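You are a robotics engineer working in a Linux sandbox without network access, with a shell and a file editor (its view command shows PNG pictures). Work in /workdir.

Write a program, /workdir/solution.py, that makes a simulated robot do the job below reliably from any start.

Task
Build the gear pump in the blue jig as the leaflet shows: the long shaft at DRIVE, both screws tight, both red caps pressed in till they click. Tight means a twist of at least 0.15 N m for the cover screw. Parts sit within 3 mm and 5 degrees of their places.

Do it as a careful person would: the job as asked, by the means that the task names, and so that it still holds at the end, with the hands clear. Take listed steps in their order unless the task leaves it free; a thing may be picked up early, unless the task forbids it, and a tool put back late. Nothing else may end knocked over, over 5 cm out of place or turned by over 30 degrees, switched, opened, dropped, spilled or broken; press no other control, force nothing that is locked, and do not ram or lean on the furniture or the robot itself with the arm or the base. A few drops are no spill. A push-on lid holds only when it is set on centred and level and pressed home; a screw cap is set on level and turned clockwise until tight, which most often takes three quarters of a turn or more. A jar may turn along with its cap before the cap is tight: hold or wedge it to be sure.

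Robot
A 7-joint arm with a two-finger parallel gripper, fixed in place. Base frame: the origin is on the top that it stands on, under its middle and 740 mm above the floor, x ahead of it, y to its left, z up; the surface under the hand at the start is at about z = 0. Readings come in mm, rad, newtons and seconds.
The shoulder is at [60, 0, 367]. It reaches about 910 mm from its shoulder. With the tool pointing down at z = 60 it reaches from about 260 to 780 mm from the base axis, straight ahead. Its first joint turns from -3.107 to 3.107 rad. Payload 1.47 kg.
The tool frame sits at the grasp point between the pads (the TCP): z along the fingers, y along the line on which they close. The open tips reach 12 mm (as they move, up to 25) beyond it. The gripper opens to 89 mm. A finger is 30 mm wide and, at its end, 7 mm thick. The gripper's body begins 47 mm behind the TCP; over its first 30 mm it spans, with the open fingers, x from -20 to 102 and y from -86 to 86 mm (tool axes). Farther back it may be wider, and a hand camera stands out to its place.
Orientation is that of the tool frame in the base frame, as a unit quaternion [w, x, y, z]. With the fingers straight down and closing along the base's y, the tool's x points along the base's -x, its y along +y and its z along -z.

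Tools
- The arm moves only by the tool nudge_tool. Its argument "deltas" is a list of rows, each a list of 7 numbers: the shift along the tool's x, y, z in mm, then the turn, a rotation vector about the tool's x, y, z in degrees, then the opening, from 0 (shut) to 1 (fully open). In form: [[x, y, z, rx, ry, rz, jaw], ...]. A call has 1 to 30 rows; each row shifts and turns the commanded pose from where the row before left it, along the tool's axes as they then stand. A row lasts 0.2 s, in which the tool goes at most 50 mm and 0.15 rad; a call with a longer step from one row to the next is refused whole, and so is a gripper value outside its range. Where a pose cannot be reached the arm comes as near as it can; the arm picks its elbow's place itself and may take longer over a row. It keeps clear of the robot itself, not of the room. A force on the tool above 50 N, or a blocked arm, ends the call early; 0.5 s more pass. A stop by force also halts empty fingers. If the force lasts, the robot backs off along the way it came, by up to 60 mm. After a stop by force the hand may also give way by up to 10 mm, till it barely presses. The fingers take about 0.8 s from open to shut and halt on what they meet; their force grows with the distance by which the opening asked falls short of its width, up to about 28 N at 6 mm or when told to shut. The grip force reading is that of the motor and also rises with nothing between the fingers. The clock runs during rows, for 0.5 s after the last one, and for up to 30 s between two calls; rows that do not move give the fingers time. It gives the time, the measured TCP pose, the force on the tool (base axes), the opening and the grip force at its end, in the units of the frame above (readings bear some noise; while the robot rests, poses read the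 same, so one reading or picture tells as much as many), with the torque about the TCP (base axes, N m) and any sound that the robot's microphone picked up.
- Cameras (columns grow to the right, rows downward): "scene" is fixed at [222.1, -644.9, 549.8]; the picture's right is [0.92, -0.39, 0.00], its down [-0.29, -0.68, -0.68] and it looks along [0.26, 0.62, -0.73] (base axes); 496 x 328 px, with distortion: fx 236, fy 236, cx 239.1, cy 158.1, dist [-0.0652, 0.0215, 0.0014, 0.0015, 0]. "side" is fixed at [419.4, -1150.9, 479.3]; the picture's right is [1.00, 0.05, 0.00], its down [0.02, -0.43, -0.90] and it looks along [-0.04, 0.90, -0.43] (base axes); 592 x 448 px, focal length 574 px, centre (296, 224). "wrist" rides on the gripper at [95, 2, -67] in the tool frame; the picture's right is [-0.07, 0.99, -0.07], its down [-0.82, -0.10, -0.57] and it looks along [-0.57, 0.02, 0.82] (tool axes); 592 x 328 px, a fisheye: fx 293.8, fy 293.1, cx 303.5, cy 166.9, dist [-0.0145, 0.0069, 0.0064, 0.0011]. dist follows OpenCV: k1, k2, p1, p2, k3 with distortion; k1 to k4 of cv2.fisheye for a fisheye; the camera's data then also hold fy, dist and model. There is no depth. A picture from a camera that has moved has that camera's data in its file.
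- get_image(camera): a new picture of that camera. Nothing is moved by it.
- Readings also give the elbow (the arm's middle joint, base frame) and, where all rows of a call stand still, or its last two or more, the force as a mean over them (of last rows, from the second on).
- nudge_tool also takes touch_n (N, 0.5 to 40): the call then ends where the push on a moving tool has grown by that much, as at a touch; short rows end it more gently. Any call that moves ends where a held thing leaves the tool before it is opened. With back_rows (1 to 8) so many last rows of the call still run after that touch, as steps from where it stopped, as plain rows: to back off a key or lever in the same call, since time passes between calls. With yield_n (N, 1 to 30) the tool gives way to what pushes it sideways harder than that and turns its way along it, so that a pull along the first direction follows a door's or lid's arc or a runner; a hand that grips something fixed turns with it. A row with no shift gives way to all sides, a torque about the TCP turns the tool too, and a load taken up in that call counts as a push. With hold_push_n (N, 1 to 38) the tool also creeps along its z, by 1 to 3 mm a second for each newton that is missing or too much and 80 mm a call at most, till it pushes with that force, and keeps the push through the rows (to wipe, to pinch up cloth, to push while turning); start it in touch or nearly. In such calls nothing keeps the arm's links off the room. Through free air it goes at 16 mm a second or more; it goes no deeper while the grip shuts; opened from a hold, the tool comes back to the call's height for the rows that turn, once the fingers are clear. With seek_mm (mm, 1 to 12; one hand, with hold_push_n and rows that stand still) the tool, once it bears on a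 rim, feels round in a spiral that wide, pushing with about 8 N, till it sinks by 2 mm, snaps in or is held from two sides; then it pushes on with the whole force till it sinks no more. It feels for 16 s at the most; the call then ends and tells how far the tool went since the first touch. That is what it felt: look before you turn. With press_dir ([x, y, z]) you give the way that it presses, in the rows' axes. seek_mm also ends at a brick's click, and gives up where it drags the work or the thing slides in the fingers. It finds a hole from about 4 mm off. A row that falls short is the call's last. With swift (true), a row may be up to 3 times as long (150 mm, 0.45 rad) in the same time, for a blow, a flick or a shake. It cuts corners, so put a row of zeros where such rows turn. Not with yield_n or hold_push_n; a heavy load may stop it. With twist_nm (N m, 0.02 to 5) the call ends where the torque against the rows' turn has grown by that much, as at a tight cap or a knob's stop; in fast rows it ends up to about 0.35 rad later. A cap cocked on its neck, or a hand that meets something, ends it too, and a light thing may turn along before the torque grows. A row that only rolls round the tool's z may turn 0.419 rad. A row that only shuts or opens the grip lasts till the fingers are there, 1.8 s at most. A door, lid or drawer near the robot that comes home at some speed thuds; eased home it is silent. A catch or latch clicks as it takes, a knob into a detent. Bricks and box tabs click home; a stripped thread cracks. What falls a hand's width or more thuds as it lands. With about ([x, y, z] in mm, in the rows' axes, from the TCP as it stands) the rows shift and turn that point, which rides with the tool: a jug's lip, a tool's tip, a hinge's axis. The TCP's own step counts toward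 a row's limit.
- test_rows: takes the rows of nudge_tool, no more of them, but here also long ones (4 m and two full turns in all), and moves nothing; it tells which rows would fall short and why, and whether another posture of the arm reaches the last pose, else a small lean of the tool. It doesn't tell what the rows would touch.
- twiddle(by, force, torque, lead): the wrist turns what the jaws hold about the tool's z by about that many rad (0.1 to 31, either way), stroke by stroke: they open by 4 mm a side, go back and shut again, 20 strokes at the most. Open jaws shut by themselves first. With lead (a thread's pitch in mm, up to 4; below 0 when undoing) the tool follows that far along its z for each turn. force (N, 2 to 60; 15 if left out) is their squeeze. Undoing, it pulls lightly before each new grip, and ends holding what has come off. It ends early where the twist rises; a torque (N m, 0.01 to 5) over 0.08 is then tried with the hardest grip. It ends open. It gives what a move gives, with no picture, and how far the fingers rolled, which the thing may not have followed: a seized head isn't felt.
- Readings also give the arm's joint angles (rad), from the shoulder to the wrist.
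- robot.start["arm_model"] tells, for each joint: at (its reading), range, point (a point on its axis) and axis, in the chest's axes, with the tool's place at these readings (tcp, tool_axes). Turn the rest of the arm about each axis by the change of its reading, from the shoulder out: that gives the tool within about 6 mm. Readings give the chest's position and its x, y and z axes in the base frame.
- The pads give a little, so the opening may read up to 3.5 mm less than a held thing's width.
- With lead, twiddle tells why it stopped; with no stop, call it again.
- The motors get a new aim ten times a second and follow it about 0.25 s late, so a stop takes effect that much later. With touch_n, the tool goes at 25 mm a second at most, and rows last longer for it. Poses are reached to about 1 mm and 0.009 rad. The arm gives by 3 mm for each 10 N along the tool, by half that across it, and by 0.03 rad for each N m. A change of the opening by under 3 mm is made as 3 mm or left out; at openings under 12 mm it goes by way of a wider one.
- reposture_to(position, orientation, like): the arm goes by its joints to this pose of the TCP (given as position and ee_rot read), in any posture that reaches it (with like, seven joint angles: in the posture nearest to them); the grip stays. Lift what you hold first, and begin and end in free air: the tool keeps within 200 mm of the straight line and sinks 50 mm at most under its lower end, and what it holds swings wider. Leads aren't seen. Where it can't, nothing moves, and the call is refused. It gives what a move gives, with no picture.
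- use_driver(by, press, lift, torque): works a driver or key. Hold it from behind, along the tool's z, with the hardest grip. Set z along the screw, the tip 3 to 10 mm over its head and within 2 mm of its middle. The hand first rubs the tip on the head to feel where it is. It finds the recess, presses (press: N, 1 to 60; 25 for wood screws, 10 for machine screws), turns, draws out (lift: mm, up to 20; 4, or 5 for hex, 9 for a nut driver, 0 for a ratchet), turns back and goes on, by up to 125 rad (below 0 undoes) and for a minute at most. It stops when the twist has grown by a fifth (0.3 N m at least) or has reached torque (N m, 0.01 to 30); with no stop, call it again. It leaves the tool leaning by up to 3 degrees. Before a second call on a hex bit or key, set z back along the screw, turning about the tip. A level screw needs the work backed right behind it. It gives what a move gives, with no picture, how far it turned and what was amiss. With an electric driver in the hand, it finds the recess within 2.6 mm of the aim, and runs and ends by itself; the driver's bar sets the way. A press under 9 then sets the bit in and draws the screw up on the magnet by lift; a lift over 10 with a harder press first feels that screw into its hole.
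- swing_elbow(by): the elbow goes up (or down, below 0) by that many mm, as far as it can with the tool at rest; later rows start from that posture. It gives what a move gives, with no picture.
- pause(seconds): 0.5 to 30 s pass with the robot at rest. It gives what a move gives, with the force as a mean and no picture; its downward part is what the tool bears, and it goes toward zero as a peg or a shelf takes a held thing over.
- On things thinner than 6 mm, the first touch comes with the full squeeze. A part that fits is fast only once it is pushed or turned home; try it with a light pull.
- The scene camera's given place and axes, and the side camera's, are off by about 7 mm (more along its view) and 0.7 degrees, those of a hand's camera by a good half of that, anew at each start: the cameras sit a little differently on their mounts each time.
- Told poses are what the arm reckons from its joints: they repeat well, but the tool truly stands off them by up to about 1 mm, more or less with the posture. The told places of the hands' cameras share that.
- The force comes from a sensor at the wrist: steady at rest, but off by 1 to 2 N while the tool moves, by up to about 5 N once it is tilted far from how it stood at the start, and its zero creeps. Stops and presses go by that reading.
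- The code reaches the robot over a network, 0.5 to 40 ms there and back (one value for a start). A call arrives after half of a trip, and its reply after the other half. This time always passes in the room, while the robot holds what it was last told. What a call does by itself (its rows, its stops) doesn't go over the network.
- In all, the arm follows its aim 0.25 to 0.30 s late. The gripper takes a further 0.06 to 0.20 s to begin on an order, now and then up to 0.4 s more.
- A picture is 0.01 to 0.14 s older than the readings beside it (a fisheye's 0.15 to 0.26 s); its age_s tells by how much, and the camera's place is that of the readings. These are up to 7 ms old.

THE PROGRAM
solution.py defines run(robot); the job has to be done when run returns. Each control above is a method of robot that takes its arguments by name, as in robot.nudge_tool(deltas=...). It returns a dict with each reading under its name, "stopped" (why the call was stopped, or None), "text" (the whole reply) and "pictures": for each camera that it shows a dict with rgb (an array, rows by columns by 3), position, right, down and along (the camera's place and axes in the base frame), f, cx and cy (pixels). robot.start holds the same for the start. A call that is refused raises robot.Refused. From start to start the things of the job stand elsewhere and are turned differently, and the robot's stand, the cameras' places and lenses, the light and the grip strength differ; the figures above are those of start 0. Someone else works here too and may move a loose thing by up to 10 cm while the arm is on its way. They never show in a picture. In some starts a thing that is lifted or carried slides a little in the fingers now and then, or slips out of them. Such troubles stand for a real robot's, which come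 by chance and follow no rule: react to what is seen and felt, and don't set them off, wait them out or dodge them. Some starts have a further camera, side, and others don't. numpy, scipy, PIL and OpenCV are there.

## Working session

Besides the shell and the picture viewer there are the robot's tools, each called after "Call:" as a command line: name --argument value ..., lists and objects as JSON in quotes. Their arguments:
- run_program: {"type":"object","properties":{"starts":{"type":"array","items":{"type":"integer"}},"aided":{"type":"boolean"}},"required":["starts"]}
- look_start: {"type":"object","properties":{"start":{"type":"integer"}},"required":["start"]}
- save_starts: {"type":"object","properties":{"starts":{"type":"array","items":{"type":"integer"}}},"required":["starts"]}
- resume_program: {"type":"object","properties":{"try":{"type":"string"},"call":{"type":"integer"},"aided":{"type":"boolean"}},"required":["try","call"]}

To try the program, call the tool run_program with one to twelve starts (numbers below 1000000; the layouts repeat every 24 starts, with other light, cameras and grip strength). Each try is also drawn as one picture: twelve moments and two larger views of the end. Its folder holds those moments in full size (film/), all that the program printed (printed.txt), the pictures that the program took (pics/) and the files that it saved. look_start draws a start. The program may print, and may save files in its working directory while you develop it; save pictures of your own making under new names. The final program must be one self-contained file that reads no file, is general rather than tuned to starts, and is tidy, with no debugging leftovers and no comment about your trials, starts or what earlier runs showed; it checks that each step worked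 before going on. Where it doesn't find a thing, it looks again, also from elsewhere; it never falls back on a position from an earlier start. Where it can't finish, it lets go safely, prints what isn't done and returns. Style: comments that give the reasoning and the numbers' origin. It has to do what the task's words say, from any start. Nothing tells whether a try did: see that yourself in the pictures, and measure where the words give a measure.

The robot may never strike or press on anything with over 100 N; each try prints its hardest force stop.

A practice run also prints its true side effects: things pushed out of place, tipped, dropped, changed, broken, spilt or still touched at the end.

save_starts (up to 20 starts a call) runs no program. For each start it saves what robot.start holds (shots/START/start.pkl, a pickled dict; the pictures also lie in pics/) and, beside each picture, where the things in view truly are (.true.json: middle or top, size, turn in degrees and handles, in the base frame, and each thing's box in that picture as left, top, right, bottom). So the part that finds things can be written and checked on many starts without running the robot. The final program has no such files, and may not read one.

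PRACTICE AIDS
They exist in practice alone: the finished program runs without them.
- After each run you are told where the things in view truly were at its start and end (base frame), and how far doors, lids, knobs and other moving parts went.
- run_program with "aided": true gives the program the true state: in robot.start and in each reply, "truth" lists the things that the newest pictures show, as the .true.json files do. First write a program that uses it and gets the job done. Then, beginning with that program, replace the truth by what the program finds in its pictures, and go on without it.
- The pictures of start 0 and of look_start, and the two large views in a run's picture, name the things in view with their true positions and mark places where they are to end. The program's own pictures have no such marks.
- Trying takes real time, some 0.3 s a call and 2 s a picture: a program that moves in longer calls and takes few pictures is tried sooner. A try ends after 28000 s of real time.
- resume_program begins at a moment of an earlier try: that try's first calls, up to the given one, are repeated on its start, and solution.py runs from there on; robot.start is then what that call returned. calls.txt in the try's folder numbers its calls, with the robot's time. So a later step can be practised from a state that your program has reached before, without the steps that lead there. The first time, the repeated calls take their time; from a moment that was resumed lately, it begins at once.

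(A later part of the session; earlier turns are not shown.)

```bash
cd /workdir && cat src/08_grips.py
```

```text
# ---------------------------------------------------------------------------------------------
# Choosing grips
# ---------------------------------------------------------------------------------------------
# A grip is the tool's pose in the part's frame. Costs are rough marks for risk; only their order
# matters.

LEANS = (-92, 38)       # beyond these the wrist or the camera comes down onto the bench
RELEASE = 7             # the jaws let go by opening this much wider than the part

Hold = namedtuple("Hold", "width grips costs fit_to_insert")
# Short is how far above its goal a part may be let go; step is the one whose seat the goal is, if any.
Goals = namedtuple("Goals", "poses costs short step")
Move = namedtuple("Move", "pose grip width opening goal short step")


def lean_of(pose):
    return np.degrees(np.arctan2(-pose[..., 2, 0], -pose[..., 2, 2]))


def on_pad(grips, width, points, rim=-1.0):
    """Which points of the part lie within the fingers' outline, grown by the rim. Pads are inset by 1 mm."""
    local = place(inverse(grips), points)
    depth = tip_reach(width) - local[..., 2]
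    return (np.abs(local[..., 0]) < 15 + min(rim, 2.5 * rim)) & (depth > -rim) & (depth < 35)


def slab_holds(kind):
    """Across the width, with the fingers' lowest corner at a height above the underside."""
    along, lean, height = combinations((0, 8, -8, 15, -15, 22, -22, 29, -29), range(-49, 36, 7), (1.5, 4, 8, 12))
    grips = (shift(along, 0, height + 15 * np.abs(np.sin(np.radians(lean)))) @ facing(0, lean)
             @ shift(0, 0, -tip_reach(54)))
    flank = block((-36, 36), (0, 0), (1, kind.length - 1), 2)
    touched = on_pad(grips, 54, flank)
    count = touched.sum(1) + 1e-9
    costs = 80 / count + np.abs(touched @ flank[:, 0] / count) / 6 + (height < 2)
    return [Hold(54, grips[count > 20], costs[count > 20], True)]


@functools.lru_cache
def flank_holds(kind, lying):
    """Across a round section, at any angle to the axis. A standing part is taken no lower than at its widest."""
    holds = []
    lowest = 0 if lying else kind.sections[:, 2].argmax()
    for low, high, radius in kind.sections[:1] if kind is KEY else kind.sections[lowest:]:
        anchors = np.arange(high - 7, low + 5, -12) if high - low > 20 else [(low + high) / 2]
        widest = 154 if lying else 49
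        anchor, lean, aside, depth = combinations(anchors, range(-widest, widest + 1, 7), range(-12, 13, 2), range(-3, 12))
        width = 2 * radius
        grips = shift(0, 0, anchor) @ facing(0, lean) @ shift(-aside, 0, depth - tip_reach(width))
        # The pads must reach past the widest line: by 1.5 mm, or on a gear to the next teeth. More is better.
        line = block((0, 0), (0, 0), (low + 0.7, high - 0.7), 0.5)
        covered = np.array([on_pad(grips, width, line + [past, 0, 0]) & on_pad(grips, width, line - [past, 0, 0])
                            for past in (5 if radius > 12 else 1.5) + np.arange(4)])
        touched, contact = covered[0], covered.mean((0, 2)) * (high - low - 1.4) + 1e-9
        good = (place(inverse(grips), kind.skin)[..., 2] > -35).all(1)      # clear of the gripper's body
        for start, end, wider in kind.sections[kind.sections[:, 2] > radius]:
            out = np.sqrt(wider ** 2 - radius ** 2)
            good &= ~on_pad(grips, width, block((-out, out), (0, 0), (start, end), 3), 1 + wider / 6).any(1)
        off_centre = np.abs((place(inverse(grips), line)[..., 0] * touched).sum(1)) / (touched.sum(1) + 1e-9)
        firm = good & (touched.mean(1) * (high - low - 1.4) > 4.4)
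        holds.append(Hold(width, grips[firm], (14 / contact + off_centre / 10)[firm], high == kind.length or kind is KEY))
        # A pinch with the pads' corners is enough to bring a light part to where it lies better.
        pinched = on_pad(grips, width, line).mean(1) * (high - low - 1.4)
        slight = good & ~firm & (pinched > 2)
        if lying and kind in (DOWEL, SCREW, CAP):
            holds.append(Hold(width, grips[slight], 6 + 14 / pinched[slight], False))
    return holds


def end_holds(kind, tilt):
    """A part that lies flat, by its two ends. The pads must come down to within a millimetre of its axis."""
    lean, aside, depth = combinations(range(-63, 36, 7), range(-13, 14), range(10))
    level = shift(0, 0, kind.length / 2) @ spin("y", -tilt)
    grips = level @ facing([[90], [-90]], lean) @ shift(-aside, 0, depth - tip_reach(kind.length))
    good = on_pad(grips, kind.length, level[:3, 2] + [[0, 0, 0], [0, 0, kind.length]]).all(-1)
    costs = 2 + 3 / (depth + 0.5) + 4 / (15 - np.abs(aside))
    return [Hold(kind.length, grips[good], np.tile(costs, (2, 1))[good], False)]


def handle_holds():
    """The standing key, its handle in the middle of the pads. Far from the shoulder the hand has to lean."""
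    lean = np.arange(-24, 25, 2)
    return [Hold(18, shift(0, 0, Key.HANDLE) @ facing(90, lean) @ shift(0, 0, -5), np.abs(lean) / 10, True)]


def holds_for(kind, tilt):
    if isinstance(kind, Slab):
        return slab_holds(kind)
    if kind is KEY:
        return flank_holds(kind, True) if tilt > 20 else handle_holds()
    return flank_holds(kind, tilt > 20) + (end_holds(kind, tilt) if abs(tilt - 90) < 8 else [])


class Planner:
    """Finds poses for the hand that clear the room and that the arm can take."""
    PLAYS = {5: 0, 3.5: 0.5, 2.5: 1.5, 1.6: 3.5}    # room on either side of a finger, and its cost
    ALONG_ROD = np.linspace([1, 0], [0, 1], 11)     # points along a rod, as shares of its two ends
    # The shut fingertips shove with their long or their short edge on the bench. For each, half the size of their
    # section at a lying part's height, and the hands that lay it along x.
    BLADES = {(15, 6): facing(0) @ spin("x", [0, 16, -16, 30, -30, 44, -44]), (7, 6): facing(90, [-22, -38, -55, 22, 36])}

    def __init__(self, arm, room):
        self.arm, self.room = arm, room
        # Fingers keep 1.5 mm over things, but only 0.7 over the bench top, which they can feel for.
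        # Under the stand's plate the hand needs room to lift a little.
        self.low = HeightMap(room.table - 0.8, room.obstacles, under=OVERHANG - 13)
        self.reached = {}

    def awkwardness(self, tools):
        shoulder = self.arm.chain.shoulder
        turn = wrap(heading_of(tools) - bearing(shoulder - point(tools)) - self.arm.favour)
        lean = lean_of(tools)
        wrist = point(tools, z=-WRIST_LENGTH) - shoulder
        cramp = np.maximum(0, 260 - np.linalg.norm(wrist[..., :2], axis=-1))
        strain = np.maximum(0, np.linalg.norm(wrist, axis=-1) + 15 - WRIST_REACH)
        # Within 25 mm and 30 degrees of a grip that failed, a pose is shunned; after two failures it is barred.
        snagged = sum((np.linalg.norm(point(tools) - point(snag), axis=-1) < 25)
                      * ramp((tools * snag)[..., :3, :3].sum((-2, -1)), 2.73, 2.95) for snag in self.arm.snags)
        allowed = (lean > LEANS[0]) & (lean < LEANS[1]) & (snagged < 1.5) & self.arm.within_reach(tools)
        costs = np.abs(turn) / 150 + np.abs(lean) / 30 + cramp / 60 + strain / 15 + 3 * snagged
        return np.where(allowed, costs, np.inf)

    def reaches(self, tool, roughly=False):
        """Whether the arm can work there. To save time a no also holds for poses close by, and roughly so does a yes."""
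        key = tuple(np.round(np.r_[point(tool) / 40, tool[:3, :3].ravel() * 20]))
        if key not in self.reached or (self.reached[key] and not roughly):
            self.reached[key] = self.arm.posture_for(self.room, tool, Arm.LIFT) is not None
        return self.reached[key]

    def finger_room(self, tools, opening, play):
        return self.low.headroom(place(tools, finger_points(opening)), play) - 1.5

    def body_room(self, tools, opening, play=5):
        return self.room.above(place(tools, body_points(opening)), play + 3, self.low.under).min(-1) - play - 1

    def picks(self, kind, start, goal, to_insert):
        """Ways to take the part that clear the room, the best first: (number, pose, grip, width, opening)."""
        tilt = tilt_of(start)
        holds, slab = holds_for(kind, tilt), isinstance(kind, Slab)
        poses = [start]
        if kind.reversible and tilt > 20:
            poses.append(start @ shift(0, 0, kind.length) @ spin("x", 180))
        families, rows = [], []
        for pose, (number, hold) in itertools.product(poses, enumerate(holds)):
            if 20 < tilt < 160 and not slab:
                # A round flank can also be taken with the hand tipped sideways, away from something tall.
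                sideways = (0, 11, -11) if hold.width < 19 else (0,)
                rolls = bearing(-pose[2, :3]) + sum(combinations((0, 180), sideways))
            else:
                rolls = range(0, 360, 180 if slab or kind is KEY else 9)
            for roll in rolls if hold.fit_to_insert or not to_insert else []:
                tools = pose @ spin("z", roll) @ hold.grips
                lean = lean_of(goal @ spin("z", roll) @ hold.grips)
                tipped = np.abs(tools[:, 2, 1])
                costs = hold.costs + 1.2 * self.awkwardness(tools) + np.abs(lean) / 60 + 12 * tipped
                usable = np.isfinite(costs) & (tipped < (0.7 if slab else 0.2)) & (lean > LEANS[0]) & (lean < LEANS[1])
                tips = rectangle(-15, 15, -hold.width / 2 - 8, hold.width / 2 + 8, tip_reach(hold.width))
                usable = np.flatnonzero(usable & (self.low.headroom(place(tools, tips), 1.6) > 1.4))
                for play, extra in self.PLAYS.items():
                    rows.append(np.float32([costs[usable] + extra, np.full(len(usable), len(families)), usable]).T)
                    families.append((pose, roll, number, play))
        rows = np.vstack(rows)
        rows = rows[np.argsort(rows[:, 0])[:150000], 1:].astype(int)
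        for first in range(0, len(rows), 800):
            chunk = rows[first:first + 800]
            found = {}
            for family in np.unique(chunk[:, 0]):
                pose, roll, number, play = families[family]
                width = holds[number].width
                opening = max(width + 2 * play, 12.5)       # narrower openings go by way of wider ones
                ranks = np.flatnonzero(chunk[:, 0] == family)
                grips = spin("z", roll) @ holds[number].grips[chunk[ranks, 1]]
                for room in (lambda tools: self.finger_room(tools, opening, play),
                             lambda tools: self.finger_room(tools, width, play),
                             lambda tools: self.body_room(tools, opening, play)):
                    clear = room(pose @ grips) >= 0
                    ranks, grips = ranks[clear], grips[clear]
                # Only on the idler, whose teeth must mesh, does it matter from which side it is taken.
                side = roll % Gear.period if kind is IDLER_GEAR else 0
                found.update({rank: ((number, chunk[rank, 1], side), pose, grip, width, opening)
                              for rank, grip in zip(ranks, grips)})
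            yield from (found[rank] for rank in sorted(found))

    def placing(self, grip, width, goals):
        """The best of the goals for this grip and how far above it the fingers must stop, or None."""
        tools = goals.poses @ grip
        costs = goals.costs + self.awkwardness(tools)
        usable = np.flatnonzero(np.isfinite(costs))
        usable = usable[self.finger_room(tools[usable], width, 1.6) >= -goals.short]
        options = []
        for play, extra in self.PLAYS.items() if len(usable) else []:
            short = -np.min([np.zeros(len(usable)), self.body_room(tools[usable], width + RELEASE, play)]
                            + [self.finger_room(tools[usable], width + wider, play) for wider in (0, RELEASE)], 0)
            options += [(costs[k] + extra + gap / 4, k, gap) for k, gap in zip(usable, short) if gap <= goals.short]
        return next(((goals.poses[k], gap) for _, k, gap in sorted(options) if self.reaches(raised(tools[k], gap))), None)

    def move(self, seen, goals):
        """The best way to take the part and bring it to one of the goals, or None."""
        hopeless = set()
        for number, pose, grip, width, opening in self.picks(seen.kind, seen.pose, goals.poses[0], bool(goals.step)):
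            if number not in hopeless and self.reaches(pose @ grip, roughly=True):
                placing = self.placing(grip, width, goals)
                if not placing:
                    hopeless.add(number)
                elif self.reaches(pose @ grip):
                    return Move(pose, grip, width, opening, *placing, goals.step)
        return None

    def touch(self, target):
        """A pose in which the shut fingertips rest on the target point."""
        heading, aside = combinations(range(0, 360, 10), (0, 4, -4, 8, -8))
        tools = shift(*target) @ facing(heading) @ shift(aside, 0, -tip_reach(0))
        options = [(self.awkwardness(tools[k]) + abs(aside[k]) / 4 + extra, k) for play, extra in self.PLAYS.items()
                   for k in np.flatnonzero((self.finger_room(tools, 0, play) > -2) & (self.body_room(tools, 0) > 0))]
        for _, k in sorted(options):
            if self.reaches(tools[k]):
                return tools[k]
        raise NoWay("the fingers cannot get at the part")

    def stroke(self, head, grip, width):
        """The widest clockwise stroke of the key in a screw's head: the key's first yaw, and the angle."""
        yaws = np.arange(0, 360, 15)
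        handiest = yaws[np.argsort(self.awkwardness(shift(*head) @ spin("z", yaws) @ grip))[:13]]
        for angle, middle in itertools.product((240, 180, 120, 60), handiest):
            first = middle + angle / 2 + 15
            tools = shift(*head) @ spin("z", first - np.arange(-10, angle + 41, 10)) @ grip
            posture = self.arm.posture_for(self.room, tools[0], 40) if self.body_room(tools, width).min() > 5 else None
            for tool in tools if posture is not None else []:
                posture, there = self.arm.chain.follow(tool, posture, 6)
                if not there[0] or self.room.headroom(self.arm.chain.forearm_points(posture), 0)[0] < 10:
                    posture = None
                    break
            if posture is not None:
                return first, angle
        raise NoWay("there is no room to turn the screw")

    def handiness(self, spots, frame):
        """A mark for places on the bench: room for the fingers and the hand, at an easy distance from the shoulder."""
        distance = np.linalg.norm(spots[..., :2] - self.arm.chain.shoulder[:2], axis=-1)
        merit = -np.maximum(0, np.abs(distance - 430) - 70) / 4
        # Beyond the wrist's reach the hand has to lean, and 100 mm farther out it cannot get behind a part.
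        merit -= 0.75 * np.maximum(0, distance - WRIST_REACH) + 3 * np.maximum(0, distance - WRIST_REACH - 100)
        # The bench ends 225 mm before the jig, and round parts roll.
        merit -= 3 * np.maximum(0, -130 - (spots - point(frame)) @ frame[:3, 1])
        return merit + sum(np.minimum(self.room.space(spots, frame[2, 3] + height), enough)
                           for height, enough in ((1, 75), (90, 100)))

    def free_spots(self, frame, count=3):
        """The handiest places near the jig."""
        spots = place(frame, block((-260, 420), (-170, 170), (0, 0), 10))
        merit = self.handiness(spots, frame) - np.linalg.norm(spots - point(frame), axis=1) / 30
        for _ in range(count):
            best = spots[merit.argmax()]
            merit[np.linalg.norm(spots - best, axis=1) < 70] = -np.inf
            yield best

    def rake(self, seen, frame):
        """A stroke of the shut fingers that shoves the part to a handier place: its first and last pose."""
        crowded = Planner(self.arm, HeightMap(self.room.table, self.room.obstacles + seen.kind.obstacles(seen.pose)))
        options = []
        for heading, (half, slants) in itertools.product(heading_of(frame) + np.arange(0, 180, 15), self.BLADES.items()):
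            paths, poses, gains, before = self.strokes(seen, frame, heading, half)
            for side, slant in itertools.product((0, 180), slants):
                hand = spin("z", heading + side) @ slant
                points = place(hand, finger_points(0))
                hand = shift(*-points[points[:, 2] < points[:, 2].min() + 5, :2].mean(0), -points[:, 2].min()) @ hand
                # The fingers land as close before the part as they can.
                firsts = np.maximum(0, before[:, None] - [2, 4, 7])
                tools = shift(*np.moveaxis(np.take_along_axis(paths, firsts[..., None], 1), -1, 0)) @ hand
                lands = self.arm.within_reach(tools)
                lands[lands] = crowded.finger_room(tools[lands], 0, 2.5) > 0
                lands[lands] = self.body_room(tools[lands], 0, 2.5) > 0
                for k in np.flatnonzero(lands.any(1))[:12]:
                    first = firsts[k, lands[k].argmax()]
                    tools = shift(*paths[k, first:].T) @ hand
                    clear = (self.finger_room(tools, 0, 2.5) > 0) & (self.body_room(tools, 0, 2.5) > 0)
                    won = gains[k, first:] * np.cumprod(clear & self.arm.within_reach(tools))
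                    if won.max() > 1:
                        cost = 3 * self.awkwardness(tools[0]) + 12 * abs(hand[2, 1]) - half[0] / 2 - won.max()
                        options.append((cost, tools[0], tools[won.argmax()], poses[k, first + won.argmax()]))
        # Of the best few that end differently, one after which the fingers fit round the part with ease comes first.
        strokes, ends = [], []
        for cost, start, stop, pose in sorted(options, key=lambda option: option[0]):
            end = place(pose, seen.kind.skin)
            if (np.isfinite(cost) and len(ends) < 12 and all(np.abs(end - other).max() > 12 for other in ends)
                    and self.reaches(start) and self.reaches(stop)):
                if any(opening > width + 4.9 and self.reaches(part @ grip)
                       for _, part, grip, width, opening in self.picks(seen.kind, pose, pose, False)):
                    return start, stop
                strokes.append((start, stop))
                ends.append(end)
        if not strokes:
            self.arm.snags.clear()      # with nothing else left, what has failed gets another chance
            raise NoWay("the fingers can neither take the part nor shove it")
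        return strokes[0]

    def strokes(self, seen, frame, heading, half):
        """Paths for a blade of that heading and half size, the most promising first.

        Also returns the part's pose and the gain after each step, and the step at which the part is met.
        """
        rod, radii = seen.kind.rod(seen.pose, len(self.ALONG_ROD))
        rod[:, 2] = seen.spot[2, 3] + 1.2
        reach = np.linalg.norm(rod[1] - rod[0]) / 2 + max(half)
        way, aside = combinations(range(0, 360, 15), np.arange(-reach, reach + 1, 2.5))
        paths = place(shift(*rod.mean(0)) @ spin("z", heading + way) @ shift(0, aside, 0),
                      block((-reach - radii.max() - 21, 80), (0, 0), (0, 0), 3))
        rods, met = self.shoved(rod, radii, paths, spin("z", heading)[:3, :2], np.array(half))
        # Where it lies now it cannot be taken, so any other place is worth a little.
        gains = ((self.handiness(rods, frame) - self.handiness(rod, frame)).mean(-1)
                 + 2.5 * np.minimum(np.linalg.norm(rods - rod, axis=-1).mean(-1), 12) - 10)
        jammed = self.low.headroom(self.ALONG_ROD @ rods, round(radii.mean() - 2)) < 0
        # A stroke should also do if it comes a little to either side.
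        gains = met * cv2.blur(gains * np.cumprod(~(jammed & met), 1), (1, 3))
        order = np.argsort(-gains.max(1))[:np.sum(gains.max(1) > 1)]
        starts, ends = np.moveaxis(rods[order], 2, 0)
        poses = (shift(*np.moveaxis(starts, -1, 0)) @ spin("z", bearing(ends - starts) - bearing(rod[1] - rod[0]))
                 @ shift(*-rod[0]) @ seen.pose)
        return paths[order], poses, gains[order], met[order].argmax(1)

    def shoved(self, rod, radii, paths, axes, half):
        """Where the rod's ends get to as a box goes along each path, and whether it is pushed just then.

        The rod drags on its two ends. The box has those axes and half sizes.
        """
        rods, length, history = np.tile(rod, (len(paths), 1, 1)), np.linalg.norm(rod[1] - rod[0]), []
        ahead, around, each = unit(paths[:, -1] - paths[:, 0]), circle(0, 0, 0, 2, 4), np.arange(len(paths))
        for middle in np.swapaxes(paths, 0, 1):
            gaps = self.ALONG_ROD @ rods - middle[:, None]
            gaps -= np.clip(gaps @ axes, -half, half) @ axes.T
            depths = np.maximum(0, radii - np.linalg.norm(gaps, axis=-1))
            normal, weights = unit(gaps[each, depths.argmax(1)] + 0.1 * ahead), self.ALONG_ROD[depths.argmax(1), :, None]
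            # Within 37 degrees of head-on, the rod sticks to the fingers instead of glancing off.
            push = np.where((normal * ahead).sum(1, keepdims=True) > 0.8, ahead, normal) * depths.max(1, keepdims=True)
            rods = rods + weights / (weights ** 2).sum(1, keepdims=True) * push[:, None]
            rods = rods.mean(1, keepdims=True) + unit(rods - rods[:, ::-1]) * length / 2
            # Where the rod meets a wall, it slides along it.
            space = self.low.space((self.ALONG_ROD @ rods)[:, :, None] + around, rod[0, 2])
            sunk = np.clip(radii[:, None] - space.mean(2, keepdims=True), 0, 1.5)
            rods = rods + self.ALONG_ROD.T @ (unit(space @ around) * sunk) / np.maximum(1, self.ALONG_ROD.T @ (sunk > 0))
            history.append((rods, depths.any(1)))
        return [np.stack(values, 1) for values in zip(*history)]
```

```bash
cd /workdir && cat src/03_robot.py
```

```text
# ---------------------------------------------------------------------------------------------
# The robot's shape and the room around it
# ---------------------------------------------------------------------------------------------

def tip_reach(opening):
    """How far the fingertips stand beyond the TCP: they swing on 55 mm links, from 12 to 25 mm."""
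    return np.sqrt(55 ** 2 - (np.asarray(opening) / 2 - 9.5) ** 2) - 30


def both_sides(*blocks):
    points = np.vstack(blocks)
    return np.vstack([points, points * [1, -1, 1]])


def finger_points(opening):
    """The fingers in the tool frame: 30 wide, 7 thick at the end and 13 farther up, first along a rib."""
    inner, tip = opening / 2, tip_reach(opening)
    return both_sides(block((-15, 15), (inner, inner + 7), (tip - 7, tip), 4),
                      block((-8, 8), (inner + 10, inner + 13), (tip - 8, tip - 8), 4),
                      block((-15, 15), (inner, inner + 13), (tip - 35, tip - 14), 7))


# Gripper body, connector box, camera with its bracket, and wrist, as measured in side pictures.
HAND_BODY = np.vstack([block((-27, 27), (-50, 50), (-47, -75), 14),
                       block((-37, 37), (-52, 52), (-90, -150), 18),
                       block((-55, -30), (-20, 20), (-85, -125), 13),
                       block((75, 110), (-18, 18), (-62, -105), 12),
                       block((40, 70), (-10, 10), (-95, -135), 15)]
                      + [circle(0, 0, z, 47, 14) for z in range(-165, -290, -20)])
WRIST_LENGTH = 247      # from the TCP back to the level of the sixth joint (arm_model)
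WRIST_REACH = 712       # that point's reach from the shoulder, less 10 mm to keep the elbow bent


def body_points(opening):
    inner, tip = opening / 2, tip_reach(opening)
    return np.vstack([HAND_BODY,
                      both_sides(block((-18, 18), (inner + 2, inner + 18), (tip - 52, tip - 38), 12),
                                 block((-15, 15), (inner + 18, inner + 44), (-65, tip - 58), 14))])


class Chain:
    """Kinematics of the arm, from robot.start["arm_model"]. Works on stacks of postures."""
    SPARE = np.array([0.08, 0.08, 0.08, 0.16, 0.08, 0.08, 0.08])    # the robot shuns the joints' ends, most the elbow's

    def __init__(self, start, tool):
        model = start["arm_model"]
        chest = rigid(start["chest position"], np.array(start["chest axes"]).T)
        self.rest = np.array(model["at"])
        self.low, self.high = np.array(model["range"]).T
        self.points = place(chest, model["point"])
        self.axes = unit(np.array(model["axis"]) @ chest[:3, :3].T)
        self.skews = [np.cross(np.eye(3), axis) for axis in self.axes]
        self.tool = tool
        self.shoulder = self.points[0]

    def forward(self, postures):
        """The tool's pose, and a point and the axis of each joint."""
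        angles = np.atleast_2d(postures) - self.rest
        pose = np.tile(np.eye(4), (len(angles), 1, 1))
        points, axes = [], []
        for angle, centre, axis, skew in zip(angles.T, self.points, self.axes, self.skews):
            points.append(point(pose, *centre))
            axes.append(pose[:, :3, :3] @ axis)
            step = np.tile(np.eye(4), (len(angles), 1, 1))
            angle = angle[:, None, None]
            step[:, :3, :3] += np.sin(angle) * skew + (1 - np.cos(angle)) * (skew @ skew)
            step[:, :3, 3] = centre - step[:, :3, :3] @ centre
            pose = pose @ step
        return pose @ self.tool, np.stack(points, 1), np.stack(axes, 1)

    def follow(self, goals, postures, rounds=25):
        """Damped least squares from the given postures. Also tells which ones got there."""
        postures = np.array(np.atleast_2d(postures), float)
        scale = 300     # mm that count as much as one rad
        for left in range(rounds, 0, -1):
            pose, points, axes = self.forward(postures)
            turn = goals[..., :3, :3] @ np.swapaxes(pose[:, :3, :3], 1, 2)
            error = np.c_[(goals[..., :3, 3] - pose[:, :3, 3]) / scale,
                          Rotation.from_matrix(turn).as_rotvec()][..., None]
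            columns = np.concatenate([np.cross(axes, pose[:, None, :3, 3] - points) / scale, axes], 2)
            jacobian = np.swapaxes(columns, 1, 2)
            # The spare joint keeps the elbow up; the last rounds only close the error.
            drift = np.zeros(postures.shape + (1,))
            drift[:, 2, 0] = -0.3 * postures[:, 2] * (left > 10)
            gain = columns @ inverse(jacobian @ columns + 1e-3 * np.eye(6))
            step = (gain @ (error - jacobian @ drift) + drift)[..., 0]
            step *= np.minimum(1, 0.4 / (np.abs(step).max(1, keepdims=True) + 1e-9))
            postures = np.clip(postures + step, self.low + self.SPARE, self.high - self.SPARE)
        return postures, np.linalg.norm(error[..., 0], axis=1) * scale < 1

    def solve(self, goal):
        """Postures that reach the goal, the plainest first."""
        base = np.radians(bearing(point(goal, z=-WRIST_LENGTH) - self.shoulder))
        seeds = [[base, 0.3, 0, 1.8, forearm, 1.2, roll] for forearm in (-1, 0, 1) for roll in (-2, 0, 2)]
        postures, there = self.follow(goal, seeds, 40)
        postures = postures[there & (np.abs(postures[:, 2]) < 0.6)]
        return postures[np.argsort(np.abs(postures[:, [2, 4, 6]]) @ [1, 0.3, 0.1])]

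    def forearm_points(self, postures):
        """The underside of the wrist and the forearm, a tube of 58 mm radius."""
        joints = self.forward(postures)[1]
        share = np.linspace(0, 1, 7)[:, None]
        centres = np.concatenate([joints[:, 5:6] + share * (joints[:, 3:4] - joints[:, 5:6]),
                                  (joints[:, 5:6] + joints[:, 6:7]) / 2], 1)
        bowl = np.vstack([circle(0, 0, -10, 57, 8), circle(0, 0, -45, 37, 8), [[0, 0, -58]]])
        return (centres[:, :, None] + bowl).reshape(len(joints), -1, 3)


# The robot's own stand, as measured in pictures: a plate, the height from which it overhangs its
# round foot, a post on it and the arm's first link.
STAND_PLATE = rectangle(-140, 139, -131, 220, 102)
OVERHANG = 70
STAND = [STAND_PLATE, circle(0, 0, 103, 120), circle(-105, 175, 900, 50), circle(60, 0, 420, 70)]


class HeightMap:
    """Everything on the bench stands on it, so one height for each square millimetre will do.

    An obstacle is a set of points: their hull in plan, as high as the highest of them. A pose that
    clears the map can also be reached and left straight from above, unless a height is given below
    which things may go in under the stand's plate. Things not yet found may stand up to the unseen height.
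    """
    CORNER = np.array([-500, -1100])
    SIZE = (2200, 1700)

    def __init__(self, table, obstacles, under=-np.inf, unseen=-np.inf):
        self.table, self.under, self.unseen = table, under, unseen
        self.obstacles = sorted(obstacles, key=lambda points: points[:, 2].max())
        self.heights = np.array([table] + [points[:, 2].max() for points in self.obstacles])
        self.layers, self.spaces = {}, {}

    def layer(self, margin):
        """The number of the height in each cell, with every obstacle grown sideways by the margin."""
        if margin not in self.layers:
            self.layers[margin] = np.zeros(self.SIZE, np.uint8)
            rim = circle(0, 0, 0, max(margin - 0.5, 0), 12)[:, :2]      # drawing adds half a cell
            for number, points in enumerate(self.obstacles, 1):
                grown = (points[:, None, :2] + rim - self.CORNER).reshape(-1, 2)
                hull = cv2.convexHull(np.round(grown * 16).astype(np.int32))
                cv2.fillConvexPoly(self.layers[margin], hull, number, shift=4)
        return self.layers[margin]

    def above(self, points, margin, under=-np.inf):
        cells = np.round(points[..., :2] - self.CORNER).astype(np.int32)
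        rows, columns = cells[..., 1].clip(0, self.SIZE[0] - 1), cells[..., 0].clip(0, self.SIZE[1] - 1)
        heights = self.heights[self.layer(margin)[rows, columns]]
        sheltered = (heights == STAND_PLATE[0, 2]) & (points[..., 2] < max(self.under, under))
        return points[..., 2] - np.where(sheltered, self.table, heights)

    def headroom(self, points, margin):
        return self.above(points, margin).min(-1)

    def space(self, points, height):
        """The level distance from each point to the nearest thing that rises above that height."""
        if height not in self.spaces:
            free = (self.heights <= height).astype(np.uint8)[self.layer(0)]
            self.spaces[height] = cv2.distanceTransform(free, cv2.DIST_L2, 5)
        return View.sample(self.spaces[height], points[..., :2] - self.CORNER)

    def hides(self, points, eye):
        """Which points cannot be seen from the eye."""
        rays = points[..., None, :] + np.arange(3, 130, 4)[:, None] * unit(eye - points)[..., None, :]
        return self.above(rays, 0, OVERHANG).min(-1) < 0


# ---------------------------------------------------------------------------------------------
# Moving the arm
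# ---------------------------------------------------------------------------------------------

class Arm:
    """The robot's controls, in terms of poses."""
    MARGIN = 12         # kept all round on the way from place to place
    LIFT = 70           # from where it works, the hand must be able to rise by so much

    def __init__(self, robot):
        self.robot = robot
        self.sounds = ""
        self.take(robot.start)
        self.chain = Chain(robot.start, self.pose)
        self.opening = self.width       # the opening last asked for
        self.load = np.zeros((0, 3))    # points of the held part, in the tool frame
        self.favour = 0                 # the hand's preferred turn; it changes so that no attempt repeats a failed one
        self.snags = []                 # poses at which a grip came to nothing

    def take(self, reply):
        w, x, y, z = reply["ee_rot"]
        self.pose = rigid(reply["position"], Rotation.from_quat([x, y, z, w]).as_matrix())
        self.posture = np.array(reply["joint angles"])
        self.force = np.array(reply["contact_force"])
        self.torque = np.array(reply["wrist_torque"])
        self.width = reply["width"]
        self.stopped = reply.get("stopped") or ""
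        self.sounds += " ".join(line for line in reply.get("text", "").splitlines() if line.startswith("heard"))

    @property
    def height(self):
        return self.pose[2, 3]

    def heard_click(self):
        return "snap" in self.sounds or "click" in self.sounds

    def row(self, motion=(0, 0, 0, 0, 0, 0), opening=None):
        opening = self.opening if opening is None else opening
        jaw = min(1.0, (opening + 0.5) / 89.3) if opening > 0 else 0.0   # from the width readings
        return [float(value) for value in motion] + [float(jaw)]

    def run(self, rows, **options):
        """Runs the rows, 30 to a call. Returns why they were stopped, or ""."""
        for first in range(0, len(rows), 30):
            self.take(self.robot.nudge_tool(deltas=rows[first:first + 30], **options))
            self.check_load()
            if self.stopped:
                break
        return self.stopped

    def check_load(self):
        if len(self.load) and ("left the tool" in self.stopped or self.width < 3):
            self.load = self.load[:0]
            raise Setback("the part slipped out of the fingers")

    def rows_through(self, poses):
        return [self.row(untwist(inverse(a) @ b)) for a, b in zip(poses, poses[1:])]

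    def line(self, start, goal, step):
        """Rows for a straight move; 8 degrees a row is just under the 0.15 rad allowed."""
        motion = untwist(inverse(start) @ goal)
        count = int(max(1, np.ceil(np.linalg.norm(motion[:3]) / step), np.ceil(np.linalg.norm(motion[3:]) / 8)))
        return self.rows_through(between(start, goal, count))

    def move(self, *goals, step=40, **options):
        """Straight lines through the goals. A still row at each lets the lagging arm catch up."""
        rows = []
        for start, goal in zip((self.pose,) + goals, goals):
            rows += self.line(start, goal, step) + [self.row()]
        return self.run(rows, **options)

    def glide(self, *goals):
        """Through the goals without a halt."""
        self.run([row for start, goal in zip((self.pose,) + goals, goals) for row in self.line(start, goal, 40)]
                 + [self.row()])

    def settle(self, goal):
        """Takes out what a move fell short by. Steps under 0.4 mm are lost in the joints."""
        for _ in range(2):
            error = untwist(inverse(self.pose) @ goal)
            if np.linalg.norm(point(goal)[:2] - point(self.pose)[:2]) > 0.4 or np.abs(error[3:]).max() > 0.5:
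                self.move(goal)

    def feel(self, goal, step=2.5, force=3):
        """Creeps toward the goal and tells whether something was touched on the way.

        3 N is above the 1 to 2 N by which the reading is off in motion.
        """
        return bool(self.move(goal, step=step, touch_n=force))

    def steady_force(self):
        """The force at rest, which is steady to 0.3 N."""
        self.run(3 * [self.row()])
        return self.force

    def give(self, force):
        """How the tool shifts and turns (base axes) under a force.

        The stated 3 mm for 10 N along the tool and half that across, plus the joints' own give;
        their stiffness (N m per rad) is fitted to pose readings under load.
        """
        pose, points, axes = (values[0] for values in self.chain.forward(self.posture))
        levers = np.cross(axes, point(pose) - points)
        angles = levers @ force / 1000 / [1700, 1450, 700, 580, 1300, 1900, 800]
        along = self.pose[:3, 2]
        return np.array([angles @ levers + 0.15 * (force + along * (along @ force)), np.degrees(angles @ axes)])

    def press(self, force, floor, until=lambda: False):
        """Pushes straight down, harder step by step, till the tool is at the floor or sinks no more.

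        Left to itself the arm would give sideways and cock the part, so that is made up for.
        Returns the tool's lowest height.
        """
        start, sunk = self.pose, 1
        for _ in range(16):
            if self.height < floor or until() or (self.force[2] > force - 2.5 and sunk < 0.3):
                break
            drift = [(point(start) - point(self.pose)) * [1, 1, 0], untwist(start @ inverse(self.pose))[3:]]
            before = self.height
            self.ease(0.7 * np.array(drift) - self.give([0, 0, min(self.force[2] + 8, force)] - self.force))
            sunk = before - self.height
            if self.stopped:
                break
            if sunk > 2 and self.force[2] < 1 and self.height > floor:      # it has come free, so the next stop is felt for
                self.feel(raised(start, floor - 1.5 - start[2, 3]), step=3)
        lowest = self.height
        if self.force[2] > 5:
            self.ease(self.give(self.force))
        return lowest

    def ease(self, motion):
        half = self.row((motion @ self.pose[:3, :3]).ravel() / 2)
        self.run([half, half, self.row()])

    def jaws(self, opening):
        self.opening = opening
        if opening > 0:
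            self.load = self.load[:0]
        self.run([self.row()])

    def outline(self, poses, opening):
        return place(poses, np.vstack([finger_points(opening), body_points(opening), self.load]))

    def headroom(self, room, poses, opening):
        """The least height of the hand and its load over what lies within the margin."""
        return room.headroom(self.outline(poses, opening), self.MARGIN)

    def within_reach(self, poses):
        return np.linalg.norm(point(poses, z=-WRIST_LENGTH) - self.chain.shoulder, axis=-1) < WRIST_REACH

    def posture_for(self, room, goal, lift=0):
        """A posture that reaches the goal clear of the room, or None.

        For a plan, the hand must also be able to rise by the lift, with 0.2 rad to spare in each joint.
        The last joint is let off: a level hand with its camera on top always brings it near its end.
        """
        if not self.within_reach(goal):
            return None
        for posture in self.chain.solve(goal)[:3]:
            if room.headroom(self.chain.forearm_points(posture), 0)[0] > (10 if lift else 5):
                both, there = self.chain.follow(raised(goal, np.array([0, lift])), [posture, posture], 12)
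                spare = np.minimum(both - self.chain.low, self.chain.high - both)
                if not lift or (there.all() and (spare > 6 * [0.2] + [0.1 if goal[2, 2] > -0.75 else 0.2]).all()):
                    return posture
        return None

    def route(self, room, goal, posture, opening):
        """The lowest way that clears the room: up, across by the joints, and down.

        Returns the poses of the way up, and the poses and postures of the way across.
        """
        ends = np.stack([self.pose, goal])
        start, end = ends = raised(ends, np.maximum(0, self.MARGIN - self.headroom(room, ends, opening)))
        for level in np.arange(ends[:, 2, 3].min(), 560, 15):
            tops = raised(ends, np.maximum(0, level - ends[:, 2, 3]))
            both, there = self.chain.follow(tops, [self.posture, posture], 12)
            postures = np.linspace(*both, 41)
            across = self.chain.forward(postures)[0]
            # Where a joint runs out on the way up, the hand comes as near as it can.
            across[[0, -1]] = np.where(there[:, None, None], tops, across[[0, -1]])
            way = np.concatenate([between(start, across[0], 5), across, between(across[-1], end, 5)])
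            forearm = self.chain.forearm_points(postures[1:])
            clear = (room.above(forearm, 0) > 3) | (forearm[..., 2] > 300)      # up there is only the robot itself
            if (clear.all() and self.headroom(room, way, opening).min() > self.MARGIN - 2
                    and self.outline(across, opening)[..., 2].min() > room.unseen + self.MARGIN - 2):
                return (start, across[0]), across, postures
        raise NoWay("no clear way was found for the arm")

    def travel(self, room, goal, opening, like=None):
        """Goes to a goal in free air, in a posture like the given one. On the way the jaws take the opening."""
        posture = self.posture_for(room, goal) if like is None else self.chain.follow(goal, like)[0][0]
        if posture is None:
            raise NoWay("the arm cannot reach the pose")
        up, across, postures = self.route(room, goal, posture, max(self.width, opening))
        if up[-1][2, 3] > self.height + 1:
            self.glide(*up)
        # Over a short way the straight line is as good as the joints' own.
        short = np.abs(postures[-1] - self.posture).max() < 0.6
        if short or not self.cross(across, postures):
            self.opening = opening
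            self.move(*[across[-1]] * bool(short), goal)
        if np.abs(untwist(inverse(self.pose) @ goal)).max() > 4:
            raise Setback(f"the arm did not get to its pose ({self.stopped})")

    def cross(self, poses, postures):
        """Goes by the joints; a way that bulges too much for one call is halved. Returns why it was stopped, or ""."""
        x, y, z, w = Rotation.from_matrix(poses[-1, :3, :3]).as_quat().tolist()
        try:
            self.take(self.robot.reposture_to(position=point(poses[-1]).tolist(), orientation=[w, x, y, z],
                                              like=postures[-1].tolist()))
        except self.robot.Refused:
            half = len(poses) // 2
            if half < 5:
                return self.move(poses[-1])
            return self.cross(poses[:half + 1], postures[:half + 1]) or self.cross(poses[half:], postures[half:])
        self.check_load()
        return self.stopped
```

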